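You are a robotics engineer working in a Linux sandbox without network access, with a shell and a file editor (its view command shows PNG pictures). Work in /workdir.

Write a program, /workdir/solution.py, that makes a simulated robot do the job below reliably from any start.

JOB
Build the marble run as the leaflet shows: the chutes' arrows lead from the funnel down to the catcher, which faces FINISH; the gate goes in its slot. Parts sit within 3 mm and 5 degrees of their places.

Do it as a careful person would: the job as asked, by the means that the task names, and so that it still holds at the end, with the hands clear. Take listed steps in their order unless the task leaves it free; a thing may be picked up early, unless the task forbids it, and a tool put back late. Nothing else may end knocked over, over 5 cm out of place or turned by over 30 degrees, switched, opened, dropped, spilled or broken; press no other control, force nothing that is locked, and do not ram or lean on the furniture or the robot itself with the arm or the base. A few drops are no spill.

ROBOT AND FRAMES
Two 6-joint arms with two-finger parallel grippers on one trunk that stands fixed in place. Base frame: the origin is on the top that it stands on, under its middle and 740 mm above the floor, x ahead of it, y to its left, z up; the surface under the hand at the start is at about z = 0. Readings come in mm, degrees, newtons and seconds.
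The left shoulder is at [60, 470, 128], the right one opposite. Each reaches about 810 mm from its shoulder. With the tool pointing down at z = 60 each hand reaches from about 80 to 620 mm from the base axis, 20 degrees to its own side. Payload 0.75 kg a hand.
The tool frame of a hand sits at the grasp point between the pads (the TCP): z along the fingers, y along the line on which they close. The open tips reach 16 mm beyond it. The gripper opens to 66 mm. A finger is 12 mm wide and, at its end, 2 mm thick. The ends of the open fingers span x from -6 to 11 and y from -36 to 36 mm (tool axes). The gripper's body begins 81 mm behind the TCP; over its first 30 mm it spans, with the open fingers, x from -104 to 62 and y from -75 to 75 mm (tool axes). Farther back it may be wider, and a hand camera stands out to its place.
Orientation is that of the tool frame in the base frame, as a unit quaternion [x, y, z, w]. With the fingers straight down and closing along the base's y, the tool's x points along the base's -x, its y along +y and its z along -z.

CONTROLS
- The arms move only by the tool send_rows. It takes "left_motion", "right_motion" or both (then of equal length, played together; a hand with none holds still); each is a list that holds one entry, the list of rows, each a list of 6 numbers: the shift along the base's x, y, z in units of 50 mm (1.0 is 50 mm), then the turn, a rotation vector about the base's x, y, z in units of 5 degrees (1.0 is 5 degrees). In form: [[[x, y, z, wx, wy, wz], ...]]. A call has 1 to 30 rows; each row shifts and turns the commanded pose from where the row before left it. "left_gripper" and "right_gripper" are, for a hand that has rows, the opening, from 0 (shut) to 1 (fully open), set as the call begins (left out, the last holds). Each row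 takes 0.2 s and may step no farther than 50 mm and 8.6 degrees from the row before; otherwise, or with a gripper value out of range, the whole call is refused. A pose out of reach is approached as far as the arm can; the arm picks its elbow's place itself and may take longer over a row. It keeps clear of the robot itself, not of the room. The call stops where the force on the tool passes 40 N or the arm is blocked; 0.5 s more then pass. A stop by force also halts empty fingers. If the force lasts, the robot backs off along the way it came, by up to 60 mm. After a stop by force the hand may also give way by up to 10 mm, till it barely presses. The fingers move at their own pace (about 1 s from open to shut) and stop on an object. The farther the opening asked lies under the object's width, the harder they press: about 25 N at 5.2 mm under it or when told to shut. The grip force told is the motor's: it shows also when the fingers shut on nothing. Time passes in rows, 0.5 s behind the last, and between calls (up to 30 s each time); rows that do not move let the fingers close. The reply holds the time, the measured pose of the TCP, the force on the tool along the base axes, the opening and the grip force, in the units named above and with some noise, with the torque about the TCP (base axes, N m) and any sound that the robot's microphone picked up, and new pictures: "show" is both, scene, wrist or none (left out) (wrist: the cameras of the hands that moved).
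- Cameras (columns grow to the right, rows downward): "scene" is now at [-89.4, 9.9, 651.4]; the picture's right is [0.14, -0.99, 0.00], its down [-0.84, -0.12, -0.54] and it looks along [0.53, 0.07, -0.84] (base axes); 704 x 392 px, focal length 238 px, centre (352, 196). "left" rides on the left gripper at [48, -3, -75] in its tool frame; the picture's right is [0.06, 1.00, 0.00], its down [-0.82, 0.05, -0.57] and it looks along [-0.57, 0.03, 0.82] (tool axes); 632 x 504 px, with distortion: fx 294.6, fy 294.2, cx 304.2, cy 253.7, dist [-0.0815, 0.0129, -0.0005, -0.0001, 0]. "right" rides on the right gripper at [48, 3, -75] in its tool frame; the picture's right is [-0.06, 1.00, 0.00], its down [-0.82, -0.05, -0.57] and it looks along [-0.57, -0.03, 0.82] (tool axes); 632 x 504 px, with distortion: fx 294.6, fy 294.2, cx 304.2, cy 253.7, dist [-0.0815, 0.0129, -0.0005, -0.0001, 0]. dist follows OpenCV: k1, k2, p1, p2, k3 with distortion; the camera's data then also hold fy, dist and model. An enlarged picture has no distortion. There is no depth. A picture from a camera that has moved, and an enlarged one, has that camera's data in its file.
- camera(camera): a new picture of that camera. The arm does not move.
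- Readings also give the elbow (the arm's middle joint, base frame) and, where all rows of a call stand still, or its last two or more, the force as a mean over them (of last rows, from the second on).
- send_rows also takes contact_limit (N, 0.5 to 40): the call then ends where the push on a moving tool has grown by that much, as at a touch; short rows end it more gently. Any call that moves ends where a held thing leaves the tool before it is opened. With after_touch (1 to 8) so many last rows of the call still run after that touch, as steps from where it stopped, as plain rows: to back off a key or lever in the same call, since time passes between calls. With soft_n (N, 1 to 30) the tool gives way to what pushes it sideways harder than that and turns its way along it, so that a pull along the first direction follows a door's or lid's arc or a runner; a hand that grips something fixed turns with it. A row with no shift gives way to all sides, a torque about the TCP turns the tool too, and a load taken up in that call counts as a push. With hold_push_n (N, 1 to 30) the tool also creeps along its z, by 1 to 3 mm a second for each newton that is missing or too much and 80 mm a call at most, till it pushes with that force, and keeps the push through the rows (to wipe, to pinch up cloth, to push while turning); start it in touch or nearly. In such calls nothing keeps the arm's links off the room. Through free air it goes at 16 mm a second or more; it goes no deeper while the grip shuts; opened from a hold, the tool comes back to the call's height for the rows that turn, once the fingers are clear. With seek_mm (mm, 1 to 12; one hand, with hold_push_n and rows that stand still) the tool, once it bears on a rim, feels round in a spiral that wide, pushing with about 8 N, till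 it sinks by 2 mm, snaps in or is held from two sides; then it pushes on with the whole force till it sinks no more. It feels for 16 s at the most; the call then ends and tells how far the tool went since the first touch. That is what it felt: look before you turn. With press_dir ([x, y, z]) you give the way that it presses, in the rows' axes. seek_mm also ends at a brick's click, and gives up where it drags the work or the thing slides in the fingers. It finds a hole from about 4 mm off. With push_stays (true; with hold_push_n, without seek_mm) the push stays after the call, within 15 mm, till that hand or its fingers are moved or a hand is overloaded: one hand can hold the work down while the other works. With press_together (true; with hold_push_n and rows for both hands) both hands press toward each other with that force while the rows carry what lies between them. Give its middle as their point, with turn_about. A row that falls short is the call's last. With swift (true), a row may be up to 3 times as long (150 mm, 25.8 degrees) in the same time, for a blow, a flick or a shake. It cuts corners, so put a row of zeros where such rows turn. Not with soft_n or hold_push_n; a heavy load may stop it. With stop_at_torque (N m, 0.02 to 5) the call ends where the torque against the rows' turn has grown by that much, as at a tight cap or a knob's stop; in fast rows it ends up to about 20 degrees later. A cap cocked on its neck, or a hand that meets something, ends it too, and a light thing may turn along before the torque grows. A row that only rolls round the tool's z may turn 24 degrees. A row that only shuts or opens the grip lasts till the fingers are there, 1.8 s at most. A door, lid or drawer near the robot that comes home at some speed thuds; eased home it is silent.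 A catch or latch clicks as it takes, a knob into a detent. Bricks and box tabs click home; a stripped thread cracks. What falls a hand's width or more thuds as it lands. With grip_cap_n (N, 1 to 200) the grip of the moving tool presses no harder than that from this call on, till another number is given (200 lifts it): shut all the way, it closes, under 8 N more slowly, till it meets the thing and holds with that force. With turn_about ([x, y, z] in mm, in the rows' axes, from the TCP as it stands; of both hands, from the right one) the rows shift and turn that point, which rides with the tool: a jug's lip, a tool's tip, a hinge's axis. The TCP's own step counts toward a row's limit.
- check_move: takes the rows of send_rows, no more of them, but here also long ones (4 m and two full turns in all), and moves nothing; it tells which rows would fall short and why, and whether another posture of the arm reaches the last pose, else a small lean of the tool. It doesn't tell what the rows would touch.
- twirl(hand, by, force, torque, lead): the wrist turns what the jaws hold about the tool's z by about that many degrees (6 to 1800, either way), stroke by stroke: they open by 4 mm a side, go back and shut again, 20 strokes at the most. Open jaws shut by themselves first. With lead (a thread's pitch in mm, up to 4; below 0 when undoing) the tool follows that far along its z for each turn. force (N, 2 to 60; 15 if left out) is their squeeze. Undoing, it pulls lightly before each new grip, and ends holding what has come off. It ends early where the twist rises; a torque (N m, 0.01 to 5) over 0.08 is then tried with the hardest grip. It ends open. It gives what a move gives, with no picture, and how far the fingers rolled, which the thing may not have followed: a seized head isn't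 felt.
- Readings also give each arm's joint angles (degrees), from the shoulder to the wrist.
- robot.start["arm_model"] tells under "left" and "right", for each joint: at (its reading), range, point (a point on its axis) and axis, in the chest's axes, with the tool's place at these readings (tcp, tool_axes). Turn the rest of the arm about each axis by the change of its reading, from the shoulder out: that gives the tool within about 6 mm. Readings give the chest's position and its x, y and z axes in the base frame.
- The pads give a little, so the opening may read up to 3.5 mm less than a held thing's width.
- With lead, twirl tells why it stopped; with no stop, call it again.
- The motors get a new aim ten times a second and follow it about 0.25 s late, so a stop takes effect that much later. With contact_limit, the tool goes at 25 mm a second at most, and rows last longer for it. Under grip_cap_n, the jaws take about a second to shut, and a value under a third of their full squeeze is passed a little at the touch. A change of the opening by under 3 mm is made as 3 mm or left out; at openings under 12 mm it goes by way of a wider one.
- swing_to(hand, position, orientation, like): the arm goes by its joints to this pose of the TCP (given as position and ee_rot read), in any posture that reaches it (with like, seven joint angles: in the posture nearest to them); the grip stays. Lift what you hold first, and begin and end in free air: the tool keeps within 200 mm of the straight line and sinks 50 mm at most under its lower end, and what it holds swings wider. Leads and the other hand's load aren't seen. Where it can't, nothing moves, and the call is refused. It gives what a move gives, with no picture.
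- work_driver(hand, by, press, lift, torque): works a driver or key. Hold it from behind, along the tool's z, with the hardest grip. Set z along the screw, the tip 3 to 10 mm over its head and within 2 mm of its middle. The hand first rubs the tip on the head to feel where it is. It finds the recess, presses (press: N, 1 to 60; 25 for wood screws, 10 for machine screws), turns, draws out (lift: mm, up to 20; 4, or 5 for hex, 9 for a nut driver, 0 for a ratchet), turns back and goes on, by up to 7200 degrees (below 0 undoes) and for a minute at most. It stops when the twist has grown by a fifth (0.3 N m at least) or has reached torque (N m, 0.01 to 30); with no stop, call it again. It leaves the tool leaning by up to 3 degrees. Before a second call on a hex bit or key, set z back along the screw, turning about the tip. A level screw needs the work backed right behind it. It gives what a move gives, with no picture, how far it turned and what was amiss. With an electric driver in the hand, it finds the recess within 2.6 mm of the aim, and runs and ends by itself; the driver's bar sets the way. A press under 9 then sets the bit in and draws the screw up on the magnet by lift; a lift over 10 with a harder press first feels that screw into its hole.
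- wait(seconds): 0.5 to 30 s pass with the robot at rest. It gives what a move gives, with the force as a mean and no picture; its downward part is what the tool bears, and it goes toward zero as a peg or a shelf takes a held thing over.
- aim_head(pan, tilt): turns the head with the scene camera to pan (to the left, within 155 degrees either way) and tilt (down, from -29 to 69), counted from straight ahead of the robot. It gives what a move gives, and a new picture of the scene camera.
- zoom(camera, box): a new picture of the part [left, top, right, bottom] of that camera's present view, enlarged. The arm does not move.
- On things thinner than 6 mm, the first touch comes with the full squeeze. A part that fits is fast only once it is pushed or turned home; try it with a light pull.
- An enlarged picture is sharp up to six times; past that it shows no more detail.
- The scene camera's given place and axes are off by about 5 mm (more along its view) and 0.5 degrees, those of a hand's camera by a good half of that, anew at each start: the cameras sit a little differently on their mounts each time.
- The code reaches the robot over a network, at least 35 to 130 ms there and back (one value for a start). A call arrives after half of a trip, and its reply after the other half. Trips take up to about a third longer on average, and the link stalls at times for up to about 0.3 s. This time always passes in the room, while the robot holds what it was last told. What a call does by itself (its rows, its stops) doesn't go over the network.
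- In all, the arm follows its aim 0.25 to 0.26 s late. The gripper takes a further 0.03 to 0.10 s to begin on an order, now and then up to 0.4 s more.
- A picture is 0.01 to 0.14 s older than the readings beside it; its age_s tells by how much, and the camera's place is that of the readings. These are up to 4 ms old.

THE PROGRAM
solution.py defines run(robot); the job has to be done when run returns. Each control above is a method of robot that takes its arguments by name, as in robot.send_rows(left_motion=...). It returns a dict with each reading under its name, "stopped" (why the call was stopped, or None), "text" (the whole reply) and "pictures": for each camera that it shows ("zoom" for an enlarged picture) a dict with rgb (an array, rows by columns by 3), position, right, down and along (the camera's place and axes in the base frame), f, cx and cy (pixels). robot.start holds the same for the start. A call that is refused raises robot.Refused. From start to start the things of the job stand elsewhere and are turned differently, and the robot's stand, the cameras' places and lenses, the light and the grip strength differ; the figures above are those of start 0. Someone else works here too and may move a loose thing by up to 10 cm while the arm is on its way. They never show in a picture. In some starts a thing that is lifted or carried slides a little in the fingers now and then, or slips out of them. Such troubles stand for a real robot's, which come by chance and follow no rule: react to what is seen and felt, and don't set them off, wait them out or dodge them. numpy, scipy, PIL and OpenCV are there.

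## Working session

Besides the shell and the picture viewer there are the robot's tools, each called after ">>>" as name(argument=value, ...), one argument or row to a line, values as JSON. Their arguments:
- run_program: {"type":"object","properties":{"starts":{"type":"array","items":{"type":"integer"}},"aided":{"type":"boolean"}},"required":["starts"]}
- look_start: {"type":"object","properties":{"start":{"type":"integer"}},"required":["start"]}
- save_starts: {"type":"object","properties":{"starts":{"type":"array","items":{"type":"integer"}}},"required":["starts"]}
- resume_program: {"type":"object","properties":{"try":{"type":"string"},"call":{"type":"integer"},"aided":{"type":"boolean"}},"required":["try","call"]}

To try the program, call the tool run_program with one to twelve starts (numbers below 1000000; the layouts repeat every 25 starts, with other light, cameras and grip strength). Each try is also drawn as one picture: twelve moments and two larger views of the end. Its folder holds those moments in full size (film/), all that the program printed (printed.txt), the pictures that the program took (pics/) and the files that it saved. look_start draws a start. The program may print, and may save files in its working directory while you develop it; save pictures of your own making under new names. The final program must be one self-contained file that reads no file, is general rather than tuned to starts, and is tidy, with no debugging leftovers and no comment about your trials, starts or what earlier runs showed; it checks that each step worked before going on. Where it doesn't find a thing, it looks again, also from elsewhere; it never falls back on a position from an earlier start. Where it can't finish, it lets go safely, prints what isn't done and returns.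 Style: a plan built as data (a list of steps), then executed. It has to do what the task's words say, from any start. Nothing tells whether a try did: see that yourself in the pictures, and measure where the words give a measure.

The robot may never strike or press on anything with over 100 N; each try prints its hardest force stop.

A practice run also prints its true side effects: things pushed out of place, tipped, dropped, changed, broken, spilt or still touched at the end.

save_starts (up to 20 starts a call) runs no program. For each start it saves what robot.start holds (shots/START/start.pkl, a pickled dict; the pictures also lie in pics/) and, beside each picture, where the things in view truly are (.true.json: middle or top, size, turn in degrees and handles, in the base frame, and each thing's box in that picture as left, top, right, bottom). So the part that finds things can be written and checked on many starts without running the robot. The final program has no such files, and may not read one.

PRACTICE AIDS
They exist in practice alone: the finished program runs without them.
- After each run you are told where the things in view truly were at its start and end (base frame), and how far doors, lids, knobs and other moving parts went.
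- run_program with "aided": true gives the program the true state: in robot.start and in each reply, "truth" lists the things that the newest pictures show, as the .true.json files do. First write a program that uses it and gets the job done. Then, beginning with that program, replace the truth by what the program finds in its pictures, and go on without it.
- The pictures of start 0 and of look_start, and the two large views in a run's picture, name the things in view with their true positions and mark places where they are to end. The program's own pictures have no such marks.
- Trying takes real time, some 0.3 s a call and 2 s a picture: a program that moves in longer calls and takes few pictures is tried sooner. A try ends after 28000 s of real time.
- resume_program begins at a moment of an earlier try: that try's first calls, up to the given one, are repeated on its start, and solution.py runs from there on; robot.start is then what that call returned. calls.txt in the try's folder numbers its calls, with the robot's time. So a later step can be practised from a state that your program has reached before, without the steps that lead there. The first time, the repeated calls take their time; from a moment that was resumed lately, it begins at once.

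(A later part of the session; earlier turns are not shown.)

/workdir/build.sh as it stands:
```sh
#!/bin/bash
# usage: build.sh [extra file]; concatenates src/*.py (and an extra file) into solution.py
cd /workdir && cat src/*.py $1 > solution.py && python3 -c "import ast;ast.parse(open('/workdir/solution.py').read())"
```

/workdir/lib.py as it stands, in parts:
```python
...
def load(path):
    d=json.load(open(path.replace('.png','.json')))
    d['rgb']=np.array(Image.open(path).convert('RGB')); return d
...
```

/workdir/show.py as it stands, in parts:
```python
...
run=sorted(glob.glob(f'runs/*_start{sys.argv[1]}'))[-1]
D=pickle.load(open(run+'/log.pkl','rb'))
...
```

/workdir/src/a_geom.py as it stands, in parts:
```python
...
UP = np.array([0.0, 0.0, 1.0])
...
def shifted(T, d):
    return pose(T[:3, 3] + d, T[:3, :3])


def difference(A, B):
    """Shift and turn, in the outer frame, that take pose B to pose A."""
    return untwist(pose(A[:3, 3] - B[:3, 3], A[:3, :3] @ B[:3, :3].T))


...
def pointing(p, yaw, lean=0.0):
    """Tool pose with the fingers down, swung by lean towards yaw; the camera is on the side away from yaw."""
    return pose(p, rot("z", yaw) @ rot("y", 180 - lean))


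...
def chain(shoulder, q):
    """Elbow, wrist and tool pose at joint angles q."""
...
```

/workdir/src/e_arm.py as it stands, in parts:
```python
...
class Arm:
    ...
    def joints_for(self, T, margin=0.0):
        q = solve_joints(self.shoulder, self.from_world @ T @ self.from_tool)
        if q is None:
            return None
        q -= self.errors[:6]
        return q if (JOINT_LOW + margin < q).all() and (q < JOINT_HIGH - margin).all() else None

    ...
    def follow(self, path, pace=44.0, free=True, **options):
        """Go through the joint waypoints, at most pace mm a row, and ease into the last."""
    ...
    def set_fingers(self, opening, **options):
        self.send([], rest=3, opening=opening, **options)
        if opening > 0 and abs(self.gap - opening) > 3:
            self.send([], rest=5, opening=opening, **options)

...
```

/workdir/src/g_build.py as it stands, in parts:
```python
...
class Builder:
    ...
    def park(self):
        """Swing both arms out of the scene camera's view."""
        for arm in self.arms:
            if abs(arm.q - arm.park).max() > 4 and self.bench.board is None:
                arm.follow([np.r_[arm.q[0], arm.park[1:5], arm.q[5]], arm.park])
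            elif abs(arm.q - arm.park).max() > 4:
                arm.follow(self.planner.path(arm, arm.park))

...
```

```bash
cd /workdir; cat > L <<'E'
#!/bin/bash
# L start [pattern]: key lines of the newest log of that start
d=$(ls -d runs/*_start$1 | tail -1); grep -v "  fit " $d/log.txt | grep -E "${2:-TROUBLE|STOP|SLID|NOT|REPLAN|end|LOW|Error|SOUND|hand search}" | cut -c1-${W:-190}
E
chmod +x L; for s in 104 113; do echo == $s; ./L $s "TROUBLE|STOP|SLID|NOT|REPLAN|end|LOW|Error|SOUND|MOVE" | head -42; done
```

```text
== 104
[ 42  136s] MOVE catcher(200,213,18) -> A0 left cost 0.3 (0.0,0.2) lean 0,0 plan 0s
[ 58  175s] MOVE column(280,-243,20) -> B0 right cost 0.8 (0.0,0.8) lean 0,0 plan 0s
[ 72  210s] MOVE column(209,-330,20) -> C0 right cost 0.8 (0.0,0.8) lean 0,0 plan 0s
[ 83  237s] MOVE blue(351,169,19) -> CA1 left cost 0.7 (0.4,0.3) lean 10,10 plan 0s
[ 97  276s] MOVE column(423,-472,20) -> B1 right cost 1.5 (0.0,1.4) lean 10,10 plan 1s
[112  311s] MOVE red(200,-476,19) -> BC2 right cost 11.7 (10.0,0.7) lean 30,30 plan 1s
[113  319s]   STOP None [('right hand out of reach, approached as far as the arm can', "row 27 (row 27: the arm would meet the robot's body; short by 7.0 mm and 4.0 degrees)")]
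[113  319s]   TROUBLE the right arm was stopped: right hand out of reach, approached as far as the arm can
[133  328s] MOVE red(199,-476,18) -> BC2 right cost 13.5 (12.4,0.1) lean 30,30 plan 1s
[135  352s]   STOP None [('right hand out of reach, approached as far as the arm can', "row 3 (row 3: the arm would meet the robot's body; short by 13.0 mm and 6.0 degrees)")]
[135  352s]   TROUBLE the right arm was stopped: right hand out of reach, approached as far as the arm can
[155  363s] MOVE red(199,-476,18) -> STAGE [  66.8 -223.3] t0 right cost 16.0 (1.0,0.0) lean 0,0 plan 1s
[156  383s]     LOW sight red chute 0.66 n 478 
[166  404s] MOVE red(67,-224,21) -> BC2 right cost 0.0 (0.0,0.0) lean 0,0 plan 0s
[167  409s]     LOW sight red chute 0.52 n 444 
[167  409s]     LOW sight red chute 0.54 n 446 
[167  409s]   REPLAN
[167  409s] MOVE red(79,-212,20) -> BC2 right cost 0.1 (0.1,0.0) lean 0,0 plan 0s
[177  437s] MOVE column(242,396,20) -> A2 left cost 1.6 (0.0,1.5) lean 10,10 plan 1s
[189  471s] MOVE purple(534,281,20) -> STAGE [  51.3 -174.2] t0 left cost 19.3 (10.6,0.0) lean 30,30 plan 2s
[191  485s]     LOW sight purple chute 0.58 n 402 
[201  512s] MOVE purple(51,-176,19) -> AB3 right cost 0.6 (0.0,0.5) lean 10,10 plan 0s
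[213  548s] MOVE column(145,-10,20) -> C3 right cost 1.6 (0.0,1.5) lean 10,10 plan 1s
[220  573s]   SLID [ 0.   0.   0.1  0.6  0.  -5.6] gap 36.9
[221  576s]   SLID [-0.1 -0.1  0.1 -0.2  0.1  5.6] gap 36.9
[226  586s] MOVE green(405,-330,18) -> CA4 right cost 1.1 (0.1,0.9) lean 10,10 plan 0s
[239  623s] MOVE gate(641,-344,7 t90) -> STAGE [ 141.8 -238.4] t90 right cost 10.8 (1.6,0.2) lean 15,15 plan 1s
[242  638s]     LOW sight gate 0.67 n 142 
[248  656s]   STOP stopped in row 8 (right hand): the force on the tool passed its limit at 49 N (the readings are from after the stop); the commanded pose is now the measured one []
[248  656s]   TROUBLE the right arm was stopped: stopped in row 8 (right hand): the force on the tool passed its limit at 49 N (the readings are from after the stop); the commanded pose is n
[249  658s]   TROUBLE there is no room to set the gate down
[250  660s]   TROUBLE there is no room to set the gate down
[251  662s]   TROUBLE there is no room to set the gate down
[252  664s]   TROUBLE there is no room to set the gate down
[253  666s]   TROUBLE there is no room to set the gate down
[254  668s]   TROUBLE there is no room to set the gate down
[255  670s]   TROUBLE there is no room to set the gate down
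[256  672s]   TROUBLE there is no room to set the gate down
[257  674s]   TROUBLE there is no room to set the gate down
[257  674s]   TROUBLE there is no room to set the gate down
[257  674s]   TROUBLE there is no room to set the gate down
[257  674s] end; real 653 cpu 100 picture calls 156 283 other calls 243
== 113
[ 40  126s] MOVE catcher(147,348,18) -> STAGE [221.3 327.9] t0 left cost 8.2 (0.1,0.0) lean 20,20 plan 1s
[ 43  138s]   STOP None [('left hand out of reach, approached as far as the arm can', "row 4 (row 4: the arm would meet the robot's body; short by 4.0 mm and 0.0 degrees)")]
[ 43  138s]   TROUBLE the left arm was stopped: left hand out of reach, approached as far as the arm can
[ 63  149s] MOVE catcher(147,348,18) -> STAGE [472.1 323.9] t0 left cost 8.8 (0.6,0.0) lean 0,0 plan 2s
[ 65  176s]   STOP None [('left hand out of reach, approached as far as the arm can', "row 6 (row 6: the arm would meet the robot's body; short by 6.0 mm and 0.0 degrees)")]
[ 65  176s]   TROUBLE the left arm was stopped: left hand out of reach, approached as far as the arm can
[ 84  184s] MOVE catcher(147,348,18) -> STAGE [467.9 261.3] t0 left cost 9.1 (0.6,0.1) lean 10,10 plan 2s
[ 87  215s]   STOP None [('left hand out of reach, approached as far as the arm can', "row 3 (row 3: the arm would meet the robot's body; short by 5.0 mm and 0.0 degrees)")]
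[ 87  215s]   TROUBLE the left arm was stopped: left hand out of reach, approached as far as the arm can
[107  228s] MOVE catcher(147,348,18) -> STAGE [ 58.6 235.3] t0 left cost 10.1 (1.9,0.0) lean 30,30 plan 2s
[109  255s]   STOP None [('left hand out of reach, approached as far as the arm can', "row 1 (row 1: the arm would meet the robot's body; short by 5.0 mm and 0.0 degrees)")]
[109  255s]   TROUBLE the left arm was stopped: left hand out of reach, approached as far as the arm can
[128  263s] MOVE catcher(147,348,18) -> STAGE [468.1 305.4] t0 left cost 10.6 (2.1,0.4) lean 30,30 plan 2s
[130  292s]   STOP None [('left hand out of reach, approached as far as the arm can', "row 1 (row 1: the arm would meet the robot's body; short by 5.0 mm and 1.0 degrees)")]
[130  292s]   TROUBLE the left arm was stopped: left hand out of reach, approached as far as the arm can
[149  302s] MOVE catcher(147,348,19) -> STAGE [208.2 150.7] t0 left cost 10.9 (2.8,0.0) lean 0,0 plan 2s
[151  328s]   STOP None [('left hand out of reach, approached as far as the arm can', "row 1 (row 1: the arm would meet the robot's body; short by 6.0 mm and 1.0 degrees)")]
[151  328s]   TROUBLE the left arm was stopped: left hand out of reach, approached as far as the arm can
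[170  336s] MOVE catcher(147,348,18) -> STAGE [479.4 354.8] t0 left cost 11.2 (2.9,0.1) lean 10,10 plan 2s
[173  369s]   STOP None [('left hand out of reach, approached as far as the arm can', "row 1 (row 1: the arm would meet the robot's body; short by 7.0 mm and 1.0 degrees)")]
[173  369s]   TROUBLE the left arm was stopped: left hand out of reach, approached as far as the arm can
[193  383s] MOVE catcher(147,348,18) -> STAGE [432.5 348.5] t0 left cost 11.4 (2.8,0.5) lean 30,30 plan 2s
[196  414s]   STOP None [('left hand out of reach, approached as far as the arm can', "row 1 (row 1: the arm would meet the robot's body; short by 6.0 mm and 0.0 degrees)")]
[196  414s]   TROUBLE the left arm was stopped: left hand out of reach, approached as far as the arm can
[216  426s] MOVE catcher(147,348,18) -> STAGE [218.1 194.7] t0 left cost 12.2 (4.1,0.0) lean 20,20 plan 2s
[218  452s]   STOP None [('left hand out of reach, approached as far as the arm can', "row 4 (row 4: the arm would meet the robot's body; short by 5.0 mm and 0.0 degrees)")]
[218  452s]   TROUBLE the left arm was stopped: left hand out of reach, approached as far as the arm can
[237  460s] MOVE catcher(147,348,18) -> STAGE [404.3 335.6] t0 left cost 12.8 (4.6,0.0) lean 1,0 plan 2s
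[239  487s]   STOP None [('left hand out of reach, approached as far as the arm can', "row 7 (row 7: the arm would meet the robot's body; short by 5.0 mm and 0.0 degrees)")]
[239  487s]   TROUBLE the left arm was stopped: left hand out of reach, approached as far as the arm can
[258  496s] MOVE catcher(147,348,18) -> STAGE [494.8 259.3] t0 left cost 13.1 (4.7,0.2) lean 10,10 plan 2s
[261  526s]   STOP None [('left hand out of reach, approached as far as the arm can', "row 3 (row 3: the arm would meet the robot's body; short by 5.0 mm and 0.0 degrees)")]
[261  526s]   TROUBLE the left arm was stopped: left hand out of reach, approached as far as the arm can
[264  537s] end; real 553 cpu 232 picture calls 225 201 other calls 97
```

```bash
cd /workdir; ./L 107; echo; ./L 118; tail -75 runs/016_start118/log.txt | cut -c1-190 | head -62
```

```text
[ 42  133s]   hand search column 5s 
[ 43  141s]   hand search column 5s 
[ 45  155s]   hand search column 1s column(121,-576,19)
[ 55  186s]   TROUBLE the marble run is not as it was
[119  332s]   NOT HOME [ 3.3  4.4 21.4  0.1 -0.8  0.4]
[124  340s]   NOT HOME [ 1.8 -0.2 19.7 -0.1 -1.2 -0. ]
[182  496s]   TROUBLE the marble run is not as it was
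[291  721s] end; real 788 cpu 145 picture calls 192 343 other calls 275

[ 82  232s]   NOT HOME [ 1.8 -0.3 16.2 -0.  -0.6  0.1]
[175  482s]     LOW sight green chute 0.70 n 397 
[204  564s]   SLID [-4.3  0.1 -1.3 -0.   7.   0.7] gap 19.8
[211  578s]   SLID [  6.4  -1.1   2.7  -1.4 -10.3  -0.2] gap 19.8
[212  580s]   NOT HOME [ 5.4  0.5 32.  -0.7 -8.  -0.4]
[213  584s]   SLID [-4.  -1.7 -1.3 -3.3  6.   2.6] gap 19.8
[214  588s]   SLID [-11.1   0.3  -5.    0.7  15.8  -0.1] gap 19.8
[219  601s]   SLID [-5.   0.3 -7.2 -2.1  7.4 -2.2] gap 19.8
[220  604s]   NOT HOME [-7.8 -0.6 16.5 -2.2  8.7 -1.1]
[225  617s]   NOT SEATED [-3.4 -2.7 -2.8 -0.7 -7.8 -0.2] 0.94
[228  624s]     LOW sight gate 0.67 n 88 
[231  629s]   SLID [-8.1  0.1 -1.6  0.  12.8 -0.2] gap 19.8
[272  698s] end; real 729 cpu 78 picture calls 173 361 other calls 268
[223  612s]       fit yellow 0.89 87 [-0.1  0.9  0.6 -0.7  0.2  0. ]
[223  612s]       fit sight gate 0.89 n 87 
[223  612s]       fit None 0.85 1472 [ 0.9 -0.3 -0.2  0.1  0.1 -0.1]
[223  612s]    home [-1.6  0.2 -3.5  2.   0.   0.4]
[225  617s]       fit None 0.83 1597 [ 0.6 -0.4  0.   0.1  0.1 -0.2]
[225  617s]       fit yellow 0.64 92 [ 0.2 -1.3  0.3  1.4  0.2 -0.1]
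[225  617s]       fit yellow 0.94 119 [-3.4 -2.7 -2.8 -0.7 -7.8 -0.2]
[225  617s]       fit sight gate 0.94 n 119 
[225  617s]   NOT SEATED [-3.4 -2.7 -2.8 -0.7 -7.8 -0.2] 0.94
[225  617s] MOVE gate(378,62,178) -> CA4 left cost 6.5 (4.6,1.7) lean 42,50 plan 0s
[226  620s]       fit yellow 0.79 92 [ 2.1 -0.2  0.2 -0.   0.   0.9]
[226  620s]       fit yellow 0.77 110 [ 2.5 -1.3  0.2 -2.1 -3.2  1.2]
[226  620s]       fit sight gate 0.79 n 92 
[227  622s]       fit yellow 0.72 88 [-1.7  0.3 -1.2 -0.1 -0.1 -0.5]
[227  622s]       fit sight gate 0.72 n 88 
[228  624s]       fit yellow 0.67 88 [-0.4  0.  -0.8 -0.  -0.  -0.3]
[228  624s]     LOW sight gate 0.67 n 88 
[230  627s]    taken gap 19.8 hold [-1.9  0.   0.8  0.  -0.3  0. ]
[231  629s]       fit yellow 0.60 102 [-0.5 -0.2  0.4  0.2  1.2 -0.1]
[231  629s]       fit yellow 0.66 100 [-0.5  0.1  1.4  1.   2.  -0.4]
[231  629s]       fit yellow 0.85 89 [-8.1  0.2  6.4  0.  12.8 -0.2]
[231  629s]       fit sight gate 0.85 n 89 
[231  629s]   SLID [-8.1  0.1 -1.6  0.  12.8 -0.2] gap 19.8
[231  629s]       fit None 0.81 714 [ 0.8 -0.9  0.2  0.1  0.3 -0.1]
[232  633s]       fit yellow 0.90 89 [ 0.1  0.1  0.4  0.  -0.2 -0. ]
[232  633s]       fit sight gate 0.90 n 89 
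[232  633s]       fit None 0.81 1088 [ 0.9 -0.2 -0.4  0.2  0.1 -0.2]
[233  635s]       fit yellow 0.89 89 [ 0.   0.1  0.1  0.  -0.  -0.1]
[233  635s]       fit sight gate 0.89 n 89 
[233  635s]       fit None 0.80 1101 [ 1.  -0.7 -0.3  0.1  0.2 -0.2]
[234  637s]       fit yellow 0.91 89 [ 0.   0.1  0.2  0.1 -0.  -0. ]
[234  637s]       fit sight gate 0.91 n 89 
[234  637s]       fit None 0.82 1129 [ 0.3 -0.6 -0.4  0.1  0.2 -0.2]
[235  638s]       fit yellow 0.92 89 [-0.   0.1  0.   0.1  0.  -0. ]
[235  638s]       fit sight gate 0.92 n 89 
[235  638s]       fit None 0.80 1128 [ 0.6 -0.8 -0.2  0.   0.2 -0.3]
[235  638s]    lined up [-0.   0.  15.7  0.   0.1 -0.3] hold [-4.6  0.   4.5 -0.  12.2 -0. ] place-belief [ 1.5 -1.1 -0.3]
[236  641s]    pressed [0.2 0.1 2.5] F [-0.2 -0.3  3.6]
[237  642s]       fit yellow 0.94 89 [ 0.   0.1  0.1  0.1 -0.1  0. ]
[237  642s]       fit sight gate 0.94 n 89 
[237  642s]       fit None 0.78 1150 [ 0.8 -0.9 -0.3 -0.   0.1 -0.2]
[237  642s]    home [ 0.1 -0.6 -2.5  0.1 -0.   0.3]
[239  646s]       fit None 0.84 1213 [ 0.6 -0.7 -0.3  0.1  0.2 -0.2]
[239  646s]       fit yellow 0.81 91 [ 1.9 -0.6 -1.1  0.7  1.9  0.4]
[239  646s]       fit sight gate 0.81 n 91 
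[239  646s]    seated [ 1.9 -0.6 -1.1  0.7  1.9  0.4] 0.81
[239  646s] MOVE funnel(485,474,16) -> C5 left cost 1.0 (0.0,0.5) lean 20,20 plan 0s
[241  656s]       fit yellow 0.94 216 [-0.2  0.3 -1.4  0.   0.1 -0. ]
[241  656s]       fit sight funnel 0.94 n 216 
[242  658s]       fit yellow 0.82 217 [0.1 0.1 0.4 0.1 0.1 0. ]
[242  658s]       fit sight funnel 0.82 n 217 
[244  662s]    taken gap 55.9 hold [-0.1  0.  -0.4  0.   0.3  0. ]
[245  667s]       fit yellow 0.82 217 [ 0.4  0.1 -0.3  0.1 -0.   0. ]
[245  667s]       fit sight funnel 0.82 n 217 
[245  667s]       fit None 0.88 590 [ 0.8 -0.2  0.2  0.  -0.  -0.2]
[246  671s]       fit yellow 0.82 217 [ 0.2 -0.  -0.1  0.1 -0.1  0. ]
[246  671s]       fit sight funnel 0.82 n 217 
[246  671s]       fit None 0.87 689 [ 1.3  0.1 -0.1  0.1 -0.1 -0.2]
[247  673s]       fit yellow 0.83 217 [ 0.5 -0.  -0.3  0.1 -0.9 -0. ]
[247  673s]       fit sight funnel 0.83 n 217 
[247  673s]       fit None 0.88 649 [ 1.1 -0.1 -0.1  0.  -0.1 -0.2]
[247  673s]    lined up [ 0.1 -0.1 14.5 -0.2 -1.   0. ] hold [-0.3 -0.   0.4 -0.1 -0.8  0. ] place-belief [ 1.2 -0.8  0.1]
```

```bash
cd /workdir; sed -n '/MOVE gate/,/MOVE funnel/p' runs/016_start118/log.txt | grep -v "fit yellow\|fit sight\|fit None" | cut -c1-170 | head -60; Z=70 C=4 S=380 python3 show.py 118 210 212 220 223 225 235 237 239
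```

```text
[184  505s] MOVE gate(266,-411,7 t90) -> STAGE [ 124.  -223.2] t90 right cost 9.1 (0.1,0.0) lean 0,0 plan 0s
[189  521s]    taken gap 19.8 hold [0.6 0.  1.5 0.  0.4 0. ]
[193  533s]    pressed [-0.6  1.1  4.6] F [ 0.  -1.4 22.9]
[196  538s] MOVE gate(119,-206,7 t90) -> CA4 left cost 2.0 (0.1,1.7) lean 40,50 plan 0s
[202  556s]    taken gap 19.8 hold [-1.1  0.   1.   0.  -0.2  0. ]
[204  564s]   SLID [-4.3  0.1 -1.3 -0.   7.   0.7] gap 19.8
[209  574s]    lined up [-0.3 -0.4 17.4 -0.   0.4  0.9] hold [-3.4  0.4  3.9  0.7  8.  -0.8] place-belief [ 1.  -0.4 -0.1]
[210  577s]    pressed [ 1.  -2.1 13.9] F [-1.5 -2.1 16.8]
[211  578s]   SLID [  6.4  -1.1   2.7  -1.4 -10.3  -0.2] gap 19.8
[212  580s]   NOT HOME [ 5.4  0.5 32.  -0.7 -8.  -0.4]
[213  584s]   SLID [-4.  -1.7 -1.3 -3.3  6.   2.6] gap 19.8
[214  588s]   SLID [-11.1   0.3  -5.    0.7  15.8  -0.1] gap 19.8
[217  597s]    lined up [ 1.8 -0.5 19.6 -1.1 -0.   1.7] hold [-6.2  0.6  8.8  2.1 19.4 -0.9] place-belief [ 1.4 -1.  -0.5]
[218  600s]    pressed [ 2.7 -1.9  7.9] F [ 1.7 -3.5 15.2]
[219  601s]   SLID [-5.   0.3 -7.2 -2.1  7.4 -2.2] gap 19.8
[220  604s]   NOT HOME [-7.8 -0.6 16.5 -2.2  8.7 -1.1]
[221  607s]    lined up [-1.3  0.2 17.7 -3.3  0.2 -0.5] hold [-9.8  1.5 16.7  2.4 27.   2.2] place-belief [ 1.5 -1.1 -0.4]
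[222  611s]    pressed [ 0.6 -0.4  0.3] F [0.4 0.2 2.8]
[223  612s]    home [-1.6  0.2 -3.5  2.   0.   0.4]
[225  617s]   NOT SEATED [-3.4 -2.7 -2.8 -0.7 -7.8 -0.2] 0.94
[225  617s] MOVE gate(378,62,178) -> CA4 left cost 6.5 (4.6,1.7) lean 42,50 plan 0s
[228  624s]     LOW sight gate 0.67 n 88 
[230  627s]    taken gap 19.8 hold [-1.9  0.   0.8  0.  -0.3  0. ]
[231  629s]   SLID [-8.1  0.1 -1.6  0.  12.8 -0.2] gap 19.8
[235  638s]    lined up [-0.   0.  15.7  0.   0.1 -0.3] hold [-4.6  0.   4.5 -0.  12.2 -0. ] place-belief [ 1.5 -1.1 -0.3]
[236  641s]    pressed [0.2 0.1 2.5] F [-0.2 -0.3  3.6]
[237  642s]    home [ 0.1 -0.6 -2.5  0.1 -0.   0.3]
[239  646s]    seated [ 1.9 -0.6 -1.1  0.7  1.9  0.4] 0.81
[239  646s] MOVE funnel(485,474,16) -> C5 left cost 1.0 (0.0,0.5) lean 20,20 plan 0sTraceback (most recent call last):
  File "/workdir/show.py", line 21, in <module>
    ims=[one(int(a)) for a in sys.argv[2:]];cols=min(len(ims),int(os.environ.get('C',3)))
         ~~~^^^^^^^^
  File "/workdir/show.py", line 9, in one
    p=pics[ns.index(n)];j=json.load(open(p.replace('.png','.json')));im=np.array(Image.open(p).convert('RGB'))
           ~~~~~~~~^^^
ValueError: 210 is not in list
```

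View /workdir/pics/m1.png

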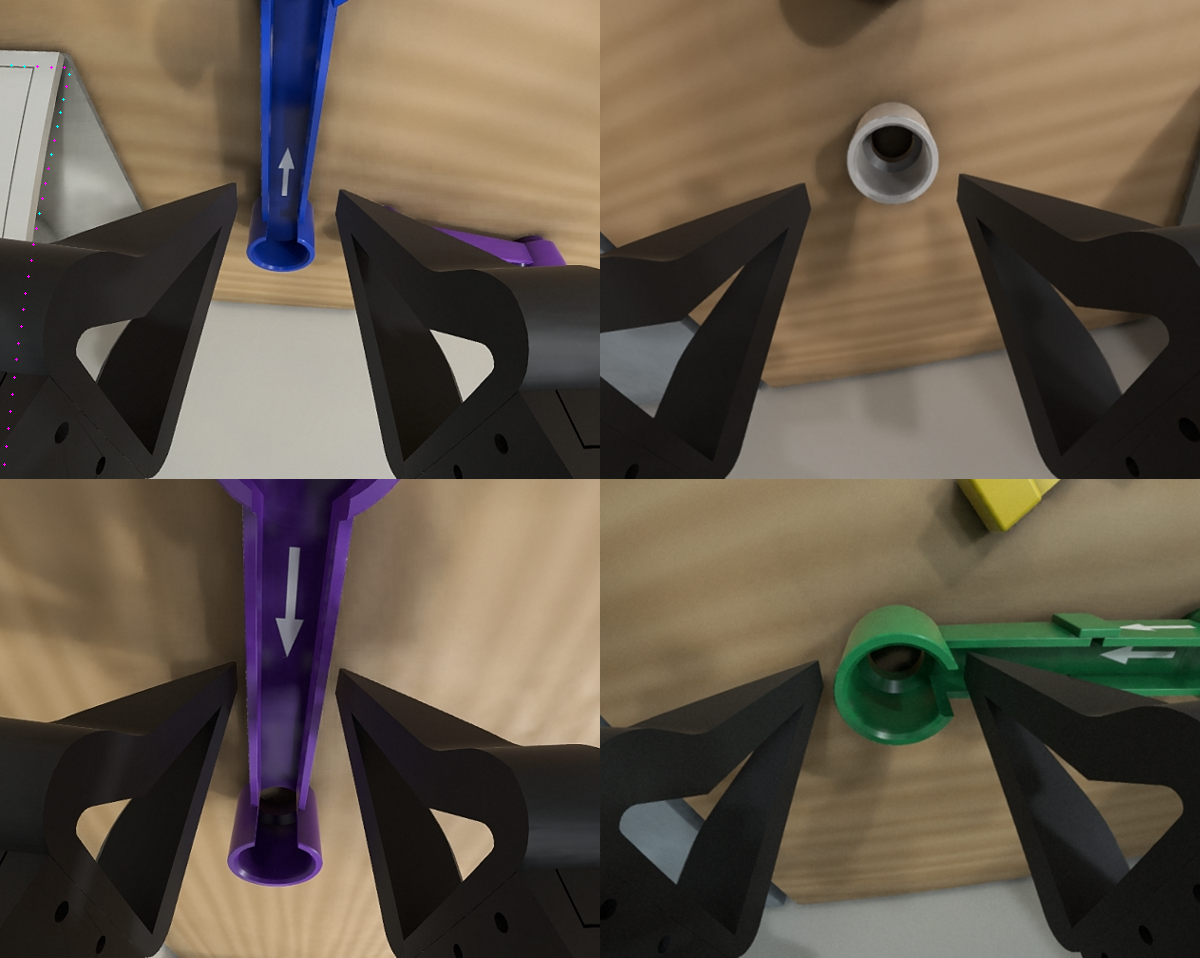

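```bash
cd /workdir; RAW=1 Z=70 C=4 S=380 python3 show.py 118 209 211 217 219 223 225 237 239; cp pics/m1.png pics/m2.png; Z=70 C=4 S=380 python3 show.py 118 209 211 217 219 223 225 237 239
```

```text
(no output)
```

View /workdir/pics/m1.png

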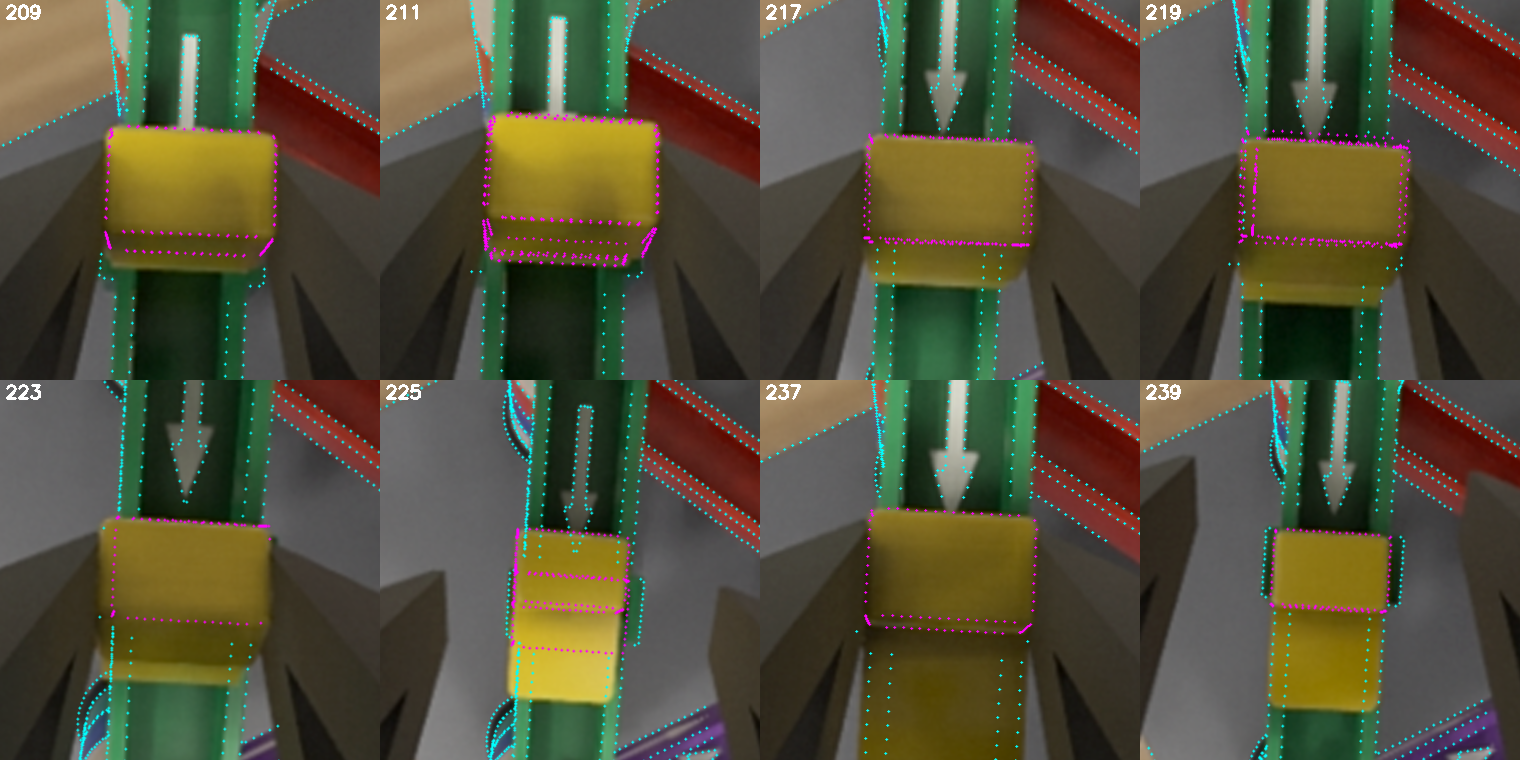

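View /workdir/pics/m2.png

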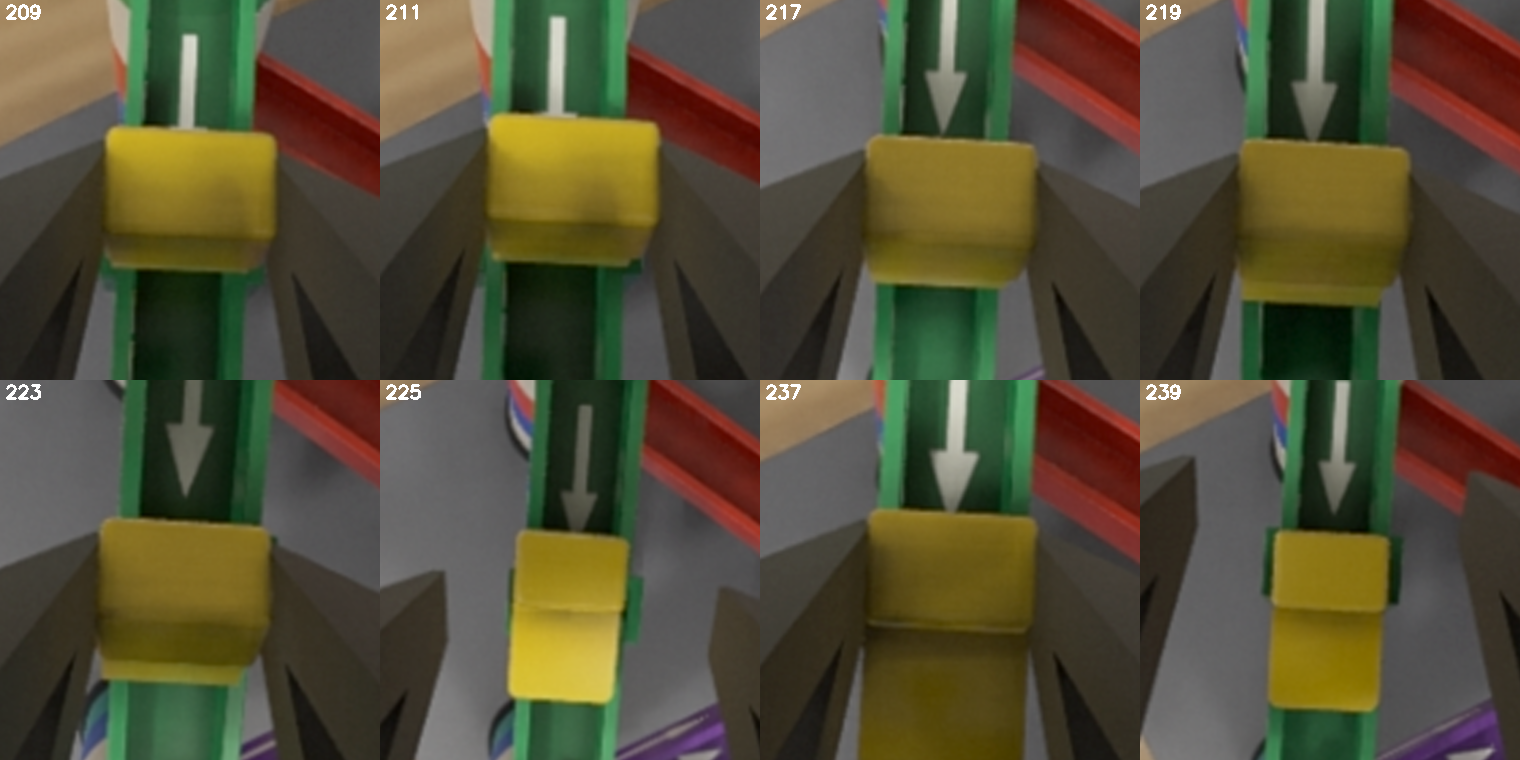

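```bash
cd /workdir; sed -n '/MOVE gate/,/no room/p' runs/016_start104/log.txt | cut -c1-150 | head -30; sed -n 244,252p runs/016_start104/calls.txt | cut -c1-400; C=3 python3 show.py 104 156 167 191 240 242 246 2>&1 | tail -1 ; python3 -c "
import pickle;D=pickle.load(open('runs/016_start104/log.pkl','rb'));print(D['looks'][-8:])"
```

```text
[239  623s] MOVE gate(641,-344,7 t90) -> STAGE [ 141.8 -238.4] t90 right cost 10.8 (1.6,0.2) lean 15,15 plan 1s
[241  636s]       fit yellow 0.85 151 [-1.1 -0.1  0.1 -0.5 -0.1  0. ]
[241  636s]       fit sight gate 0.85 n 151 
[242  638s]       fit yellow 0.67 142 [ 0.1 -0.2 -0.6 -0.7  0.1  0.1]
[242  638s]     LOW sight gate 0.67 n 142 
[244  642s]    taken gap 20.2 hold [-1.   0.  -3.1  0.  -0.1  0. ]
[246  651s]       fit yellow 0.69 127 [0.4 0.  1.  0.1 1.6 0. ]
[246  651s]       fit yellow 0.71 146 [-0.1 -0.   0.7 -0.8  2.3  2. ]
[246  651s]       fit yellow 0.73 142 [-7.9  0.1  1.1  0.1  2.3  1.7]
[246  651s]       fit yellow 0.68 140 [-5.5  0.6  6.9  0.2 -0.5  2.2]
[246  651s]       fit sight gate 0.73 n 142 
[248  656s]   STOP stopped in row 8 (right hand): the force on the tool passed its limit at 49 N (the readings are from after the stop); the commanded
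[248  656s]   TROUBLE the right arm was stopped: stopped in row 8 (right hand): the force on the tool passed its limit at 49 N (the readings are from 
[249  658s]   TROUBLE there is no room to set the gate down
244 641.5 s send_rows
245 649.1 s send_rows
246 650.9 s send_rows
247 653.6 s send_rows
248 655.6 s send_rows
249 657.6 s send_rows
250 659.8 s send_rows
251 661.8 s send_rows
252 663.9 s send_rows
ValueError: 240 is not in list
[233, 234, 235, 237, 239, 241, 242, 246]
```

View /workdir/runs/016_start104/film.png

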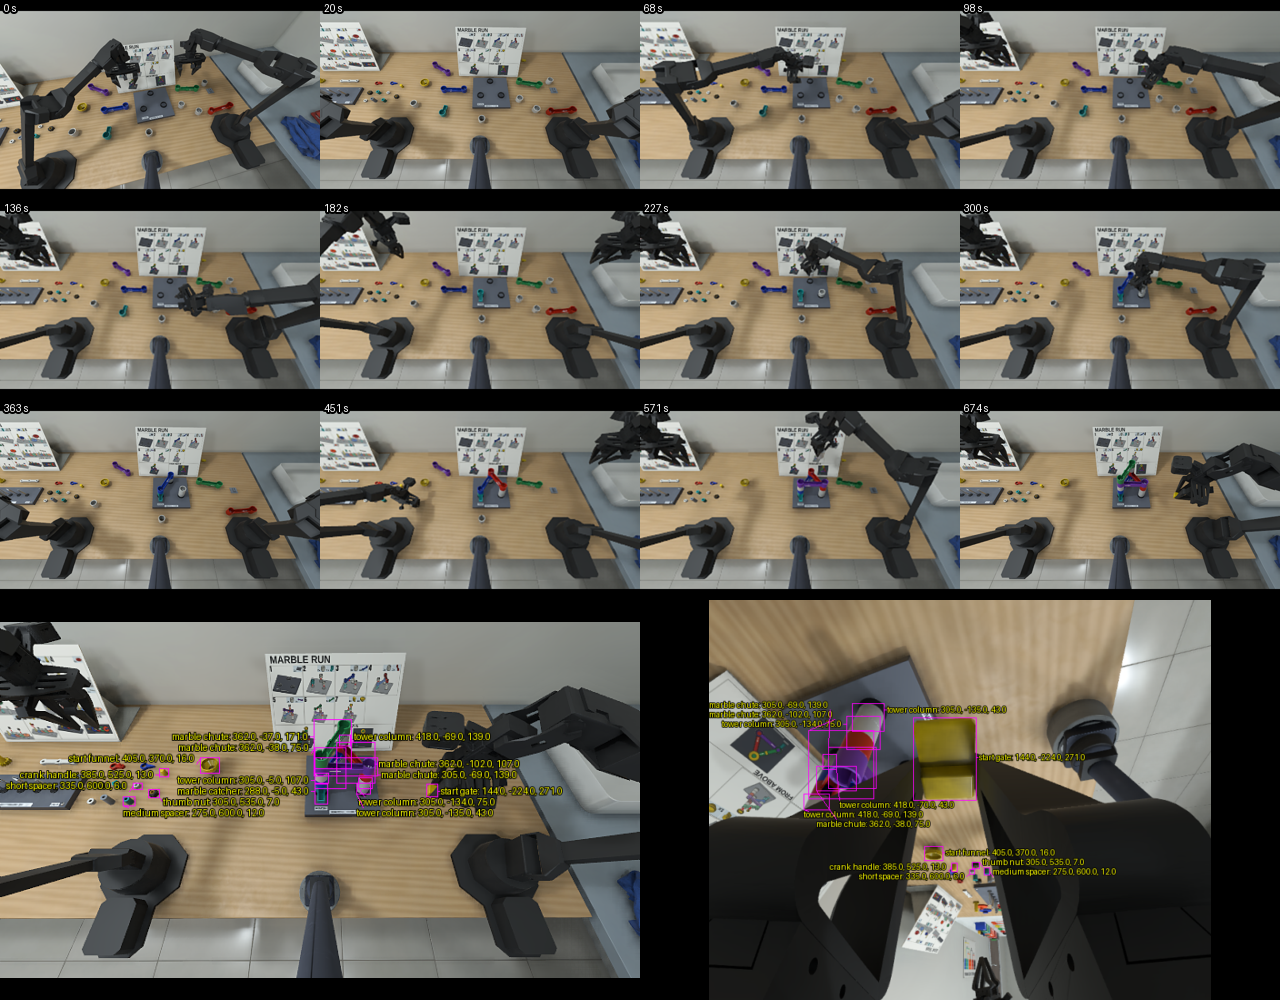

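```bash
cd /workdir; grep -n -B9 "TROUBLE" runs/016_start107/log.txt | cut -c1-170; sed -n '/MOVE gate/,/MOVE funnel/p' runs/016_start107/log.txt | grep -v "fit yellow\|fit None" | cut -c1-170 | head -60
```

```text
80-[ 53  182s]       fit teal 0.91 158 [-0.1 -0.2  0.1  0.4  0.1  0.7]
81-[ 53  182s]       fit sight catcher 0.91 n 158 
82-[ 53  182s]       fit None 1.00 49 [-0.2 -0.7 -0.1 -0.   0.  -0.1]
83-[ 53  182s]    lined up [-0.1 -0.3 14.  -0.1  0.2 -0.1] hold [-0.3  0.1 -0.7 -0.4  0.1 -0.7] place-belief [-0.1 -0.6 -0.1]
84-[ 54  185s]    pressed [0.1 0.3 4.4] F [-2.6 -2.3 14.6]
85-[ 55  186s]       fit teal 0.91 158 [-0.3 -0.1  1.   0.2  1.7  0.1]
86-[ 55  186s]       fit sight catcher 0.91 n 158 
87-[ 55  186s]       fit None 1.00 38 [ 0.1 -0.6 -0.4 -0.   0.  -0.1]
88-[ 55  186s]       fit None 1.00 38 [ 0.2 -0.6 -0.5  0.1  0.1 -0.1]
89:[ 55  186s]   TROUBLE the marble run is not as it was
--
331-[178  484s]       fit purple 0.74 328 [-1.1  2.6  1.1  0.  -0.2  0. ]
332-[178  484s]       fit sight purple chute 0.74 n 328 
333-[179  486s]       fit purple 0.87 371 [ 0.4  0.1 -0.4 -0.2  0.6 -0. ]
334-[179  486s]       fit sight purple chute 0.87 n 371 
335-[181  490s]    taken gap 21.0 hold [-3.7  0.  -2.9  0.  -0.6  0. ]
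336-[182  496s]       fit purple 0.82 367 [ 0.   0.1 -0.1 -0.2  0.  -0.2]
337-[182  496s]       fit sight purple chute 0.82 n 367 
338-[182  496s]       fit None 0.95 37 [ 0.3 -1.1 -1.   0.   0.1 -0.1]
339-[182  496s]       fit None 0.97 39 [ 1.  -0.9 -1.5 -0.   0.2 -0.1]
340:[182  496s]   TROUBLE the marble run is not as it was
[248  646s] MOVE gate(243,-418,7 t90) -> CA4 right cost 3.8 (1.9,1.9) lean 35,55 plan 0s
[249  653s]       fit sight gate 0.86 n 133 
[250  655s]       fit sight gate 0.90 n 113 
[252  659s]    taken gap 19.8 hold [ 2.   0.   0.7  0.  -0.2  0. ]
[254  667s]       fit sight gate 0.89 n 112 
[255  669s]       fit sight gate 0.86 n 112 
[256  671s]       fit sight gate 0.86 n 111 
[256  671s]    lined up [ 0.2 -0.6 16.5 -0.2  0.   0.2] hold [1.8 0.  0.3 0.1 0.2 0. ] place-belief [ 0.8  0.2 -0. ]
[257  674s]    pressed [ 0.5 -0.9  4.5] F [ 7.6  2.  11.7]
[258  674s]       fit sight gate 0.87 n 111 
[258  674s]    home [ 0.2 -0.3  0.1  0.2 -0.1 -0.4]
[260  678s]       fit sight gate 0.90 n 90 
[260  678s]    seated [-0.6 -0.1  0.5  0.3 -1.6  0. ] 0.90
[260  678s] MOVE funnel(432,11,16) -> C5 right cost 3.9 (0.8,0.3) lean 50,50 plan 0s
```

```bash
cd /workdir; C=3 python3 show.py 104 156 167 191; cp pics/m1.png pics/m2.png; sed -n '/^\[11[3-9]/p;/^\[12[0-4]/p' runs/016_start107/log.txt | grep -v "fit sight" | cut -c1-160
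```

```text
[114  321s]    taken gap 36.6 hold [-1.3  0.  -0.8  0.   0.8  0. ]
[115  326s]       fit white 0.86 169 [-0.4  0.1  0.3 -0.1 -0.2 -0. ]
[115  326s]       fit None 0.94 221 [-0.5 -0.6  0.3  0.1 -0.   0.1]
[116  328s]       fit white 0.85 169 [ 0.2  0.2 -0.1 -0.   0.1  0. ]
[116  328s]       fit None 0.88 205 [-0.6 -0.7  0.2  0.   0.2 -0. ]
[116  328s]    lined up [-0.1 -0.6 15.1  0.1 -0.2 -0.1] hold [-1.3  0.2 -1.2  0.   0.6 -0. ] place-belief [-0.5 -0.7 -0. ]
[117  330s]    pressed [ 4.1 -0.8 12.8] F [-5.6  9.   6.9]
[118  331s]       fit white 0.85 169 [ 0.2  0.1 -0.  -0.  -0.1 -0. ]
[118  331s]       fit None 0.92 160 [-0.4 -1.2  1.5 -0.1  0.2  0.1]
[119  332s]   NOT HOME [ 3.3  4.4 21.4  0.1 -0.8  0.4]
[119  332s]       fit white 0.86 169 [-0.1  0.1  0.  -0.  -0.1 -0. ]
[119  332s]       fit None 0.90 203 [-0.6 -0.5  0.5  0.1  0.2 -0. ]
[120  334s]       fit white 0.87 169 [-0.1  0.2 -0.   0.   0.1  0. ]
[120  334s]       fit None 0.90 177 [-1.  -0.7  0.5  0.   0.2  0. ]
[121  336s]       fit white 0.87 169 [-0.   0.2  0.   0.  -0.   0. ]
[121  336s]       fit None 0.91 198 [-0.7 -0.7  0.3  0.   0.2  0. ]
[121  336s]    lined up [ 0.9 -0.2 15.4 -0.1  0.  -0. ] hold [-1.3  0.2 -1.2 -0.   0.5  0. ] place-belief [-0.6 -0.7  0. ]
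[122  338s]    pressed [ 1.1 -2.  11.5] F [-1.3  3.9 10.7]
[123  339s]       fit white 0.85 169 [ 0.2  0.  -0.  -0.1 -0.  -0. ]
[123  339s]       fit None 0.88 166 [ 0.2 -1.5  0.4  0.1  0.3 -0.1]
[124  340s]   NOT HOME [ 1.8 -0.2 19.7 -0.1 -1.2 -0. ]
[124  340s]       fit white 0.86 169 [-0.2  0.2  0.   0.  -0.  -0. ]
[124  340s]       fit None 0.91 210 [ 0.1 -1.7  0.6  0.   0.2 -0.2]
```

```bash
cd /workdir; python3 - <<'E'
from PIL import Image
import subprocess,numpy as np
a=np.array(Image.open('pics/m2.png'))
subprocess.run('C=3 python3 show.py 107 55 182 118',shell=True)
b=np.array(Image.open('pics/m1.png'))
Image.fromarray(np.vstack([a,b])).save('pics/m1.png')
E
```

```text
(no output)
```

View /workdir/pics/m1.png

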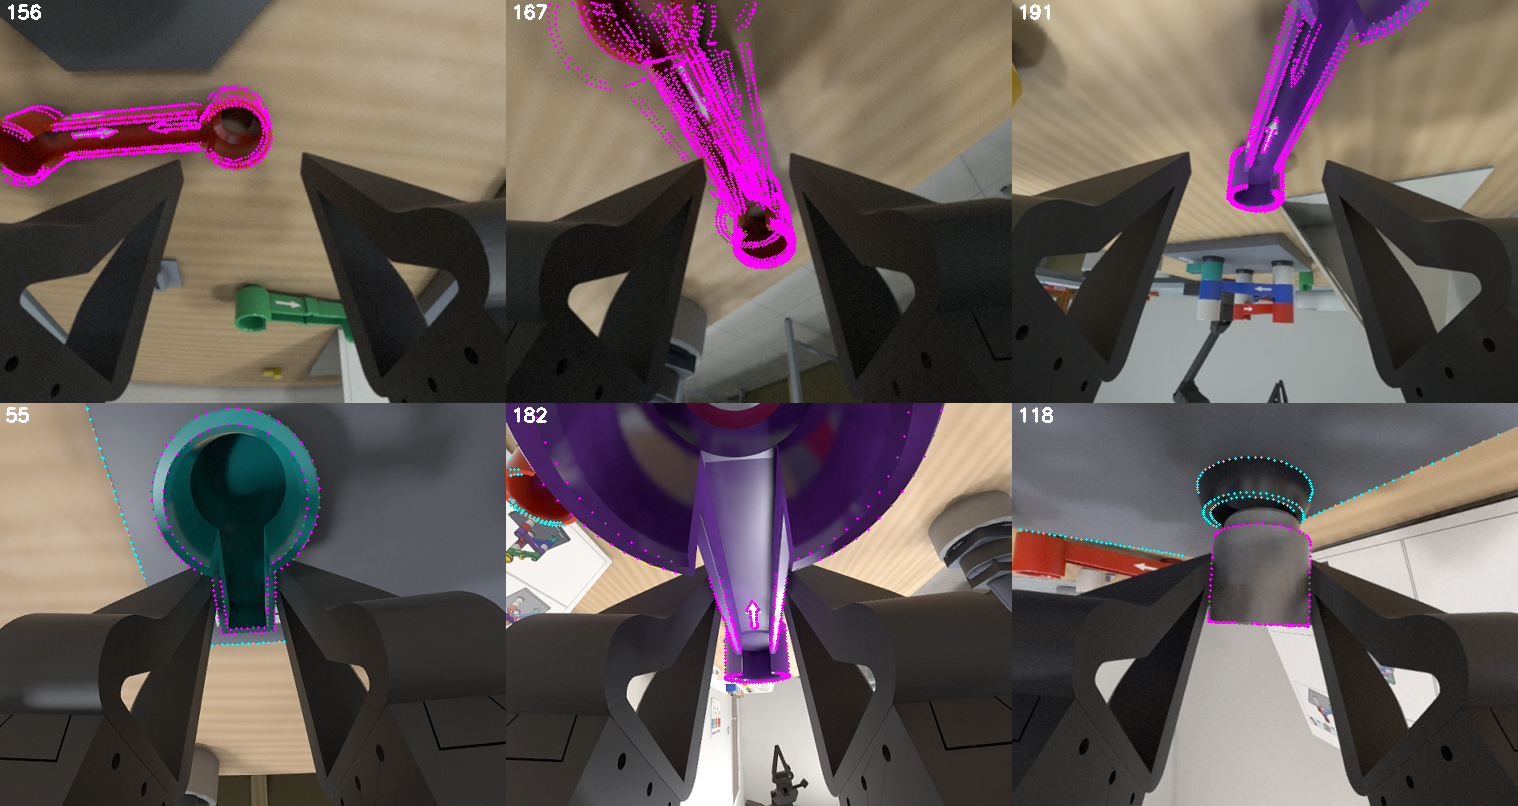

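```bash
cd /workdir; cat > exp4.py <<'E'

import pickle,re
def run(robot):
    B=Builder(robot);B.park();out=[];rng=np.random.default_rng(1)
    for arm in B.arms:
        arm.follow([np.r_[0,arm.park[1:]]])
        for opening in (66,36):
          arm.set_fingers(opening)
          n=0
          while n<160:
            a=rng.uniform(-150,150);r=rng.uniform(100,270)
            p=arm.shoulder*[1,1,0]+r*np.array([np.cos(np.radians(a)),np.sin(np.radians(a)),0])+20*UP
            T=pointing(p,rng.uniform(-180,180),rng.choice([0,0,rng.uniform(-35,45)]))
            qs=[arm.joints_for(shifted(T,h*UP)) for h in range(220,-1,-10)]
            if any(q is None for q in qs) or abs(np.diff(qs,axis=0)).max()>15: continue
            n+=1
            aims=[chain(arm.shoulder,arm.q+t*(qs[0]-arm.q))[2] for t in np.linspace(0,1,8)[1:-1]]+[chain(arm.shoulder,q)[2] for q in qs]
            rows=[(difference(b,a)/[50,50,50,5,5,5]).tolist() for a,b in zip([arm.aim]+aims,aims)]
            try: r=robot.check_move(**{arm.side+'_motion':[rows]})['text']
            except robot.Refused as e: r='REFUSED '+str(e)
            out.append((arm.side,opening,T,qs,r))
        arm.follow([arm.park])
    pickle.dump(out,open('probe.pkl','wb'))
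E
./build.sh exp4.py
```

```text
(no output)
```

>>> run_program(
  starts=[104],
)

```text
start 104: the program ran to its end; ended at 82 s after 651 calls; force stops 0; side effects: none; picture: runs/017_start104/film.png
truly, at the start (base frame, mm): tower column middle [419.0, -474.0, 20.0], turned -111.0 degrees; tower column middle [277.0, -245.0, 20.0], turned 168.0 degrees; tower column middle [206.0, -332.0, 20.0], turned 6.0 degrees; tower column middle [242.0, 394.0, 20.0], turned -43.0 degrees; tower column middle [144.0, -11.0, 20.0], turned 75.0 degrees; marble chute middle [349.0, 166.0, 20.0], turned -90.0 degrees; marble chute middle [196.0, -477.0, 20.0], turned 94.0 degrees; marble chute middle [533.0, 278.0, 20.0], turned 53.0 degrees; marble chute middle [401.0, -331.0, 20.0], turned 76.0 degrees; marble catcher middle [198.0, 211.0, 20.0], turned -11.0 degrees; start funnel middle [405.0, 370.0, 16.0], turned -77.0 degrees; start gate middle [638.0, -347.0, 7.0], turned 91.0 degrees; marble run board middle [335.0, -70.0, 16.0], turned -90.0 degrees; marble run leaflet middle [573.0, -64.0, 133.0], turned -91.0 degrees; gate rest middle [355.0, -495.0, 8.0], turned -90.0 degrees
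truly, at the end (base frame, mm): tower column middle [419.0, -474.0, 20.0], turned -111.0 degrees; tower column middle [277.0, -245.0, 20.0], turned 168.0 degrees; tower column middle [206.0, -332.0, 20.0], turned 6.0 degrees; tower column middle [242.0, 394.0, 20.0], turned -43.0 degrees; tower column middle [144.0, -11.0, 20.0], turned 75.0 degrees; marble chute middle [349.0, 166.0, 20.0], turned -90.0 degrees; marble chute middle [196.0, -477.0, 20.0], turned 94.0 degrees; marble chute middle [533.0, 278.0, 20.0], turned 53.0 degrees; marble chute middle [401.0, -331.0, 20.0], turned 76.0 degrees; marble catcher middle [198.0, 211.0, 20.0], turned -11.0 degrees; start funnel middle [405.0, 370.0, 16.0], turned -77.0 degrees; start gate middle [638.0, -347.0, 7.0], turned 91.0 degrees; long spacer middle [275.0, 660.0, 17.0], turned -90.0 degrees; medium spacer middle [275.0, 600.0, 12.0], turned -90.0 degrees; short spacer middle [275.0, 720.0, 6.0], turned -90.0 degrees; medium spacer middle [335.0, 660.0, 12.0], turned -90.0 degrees
```

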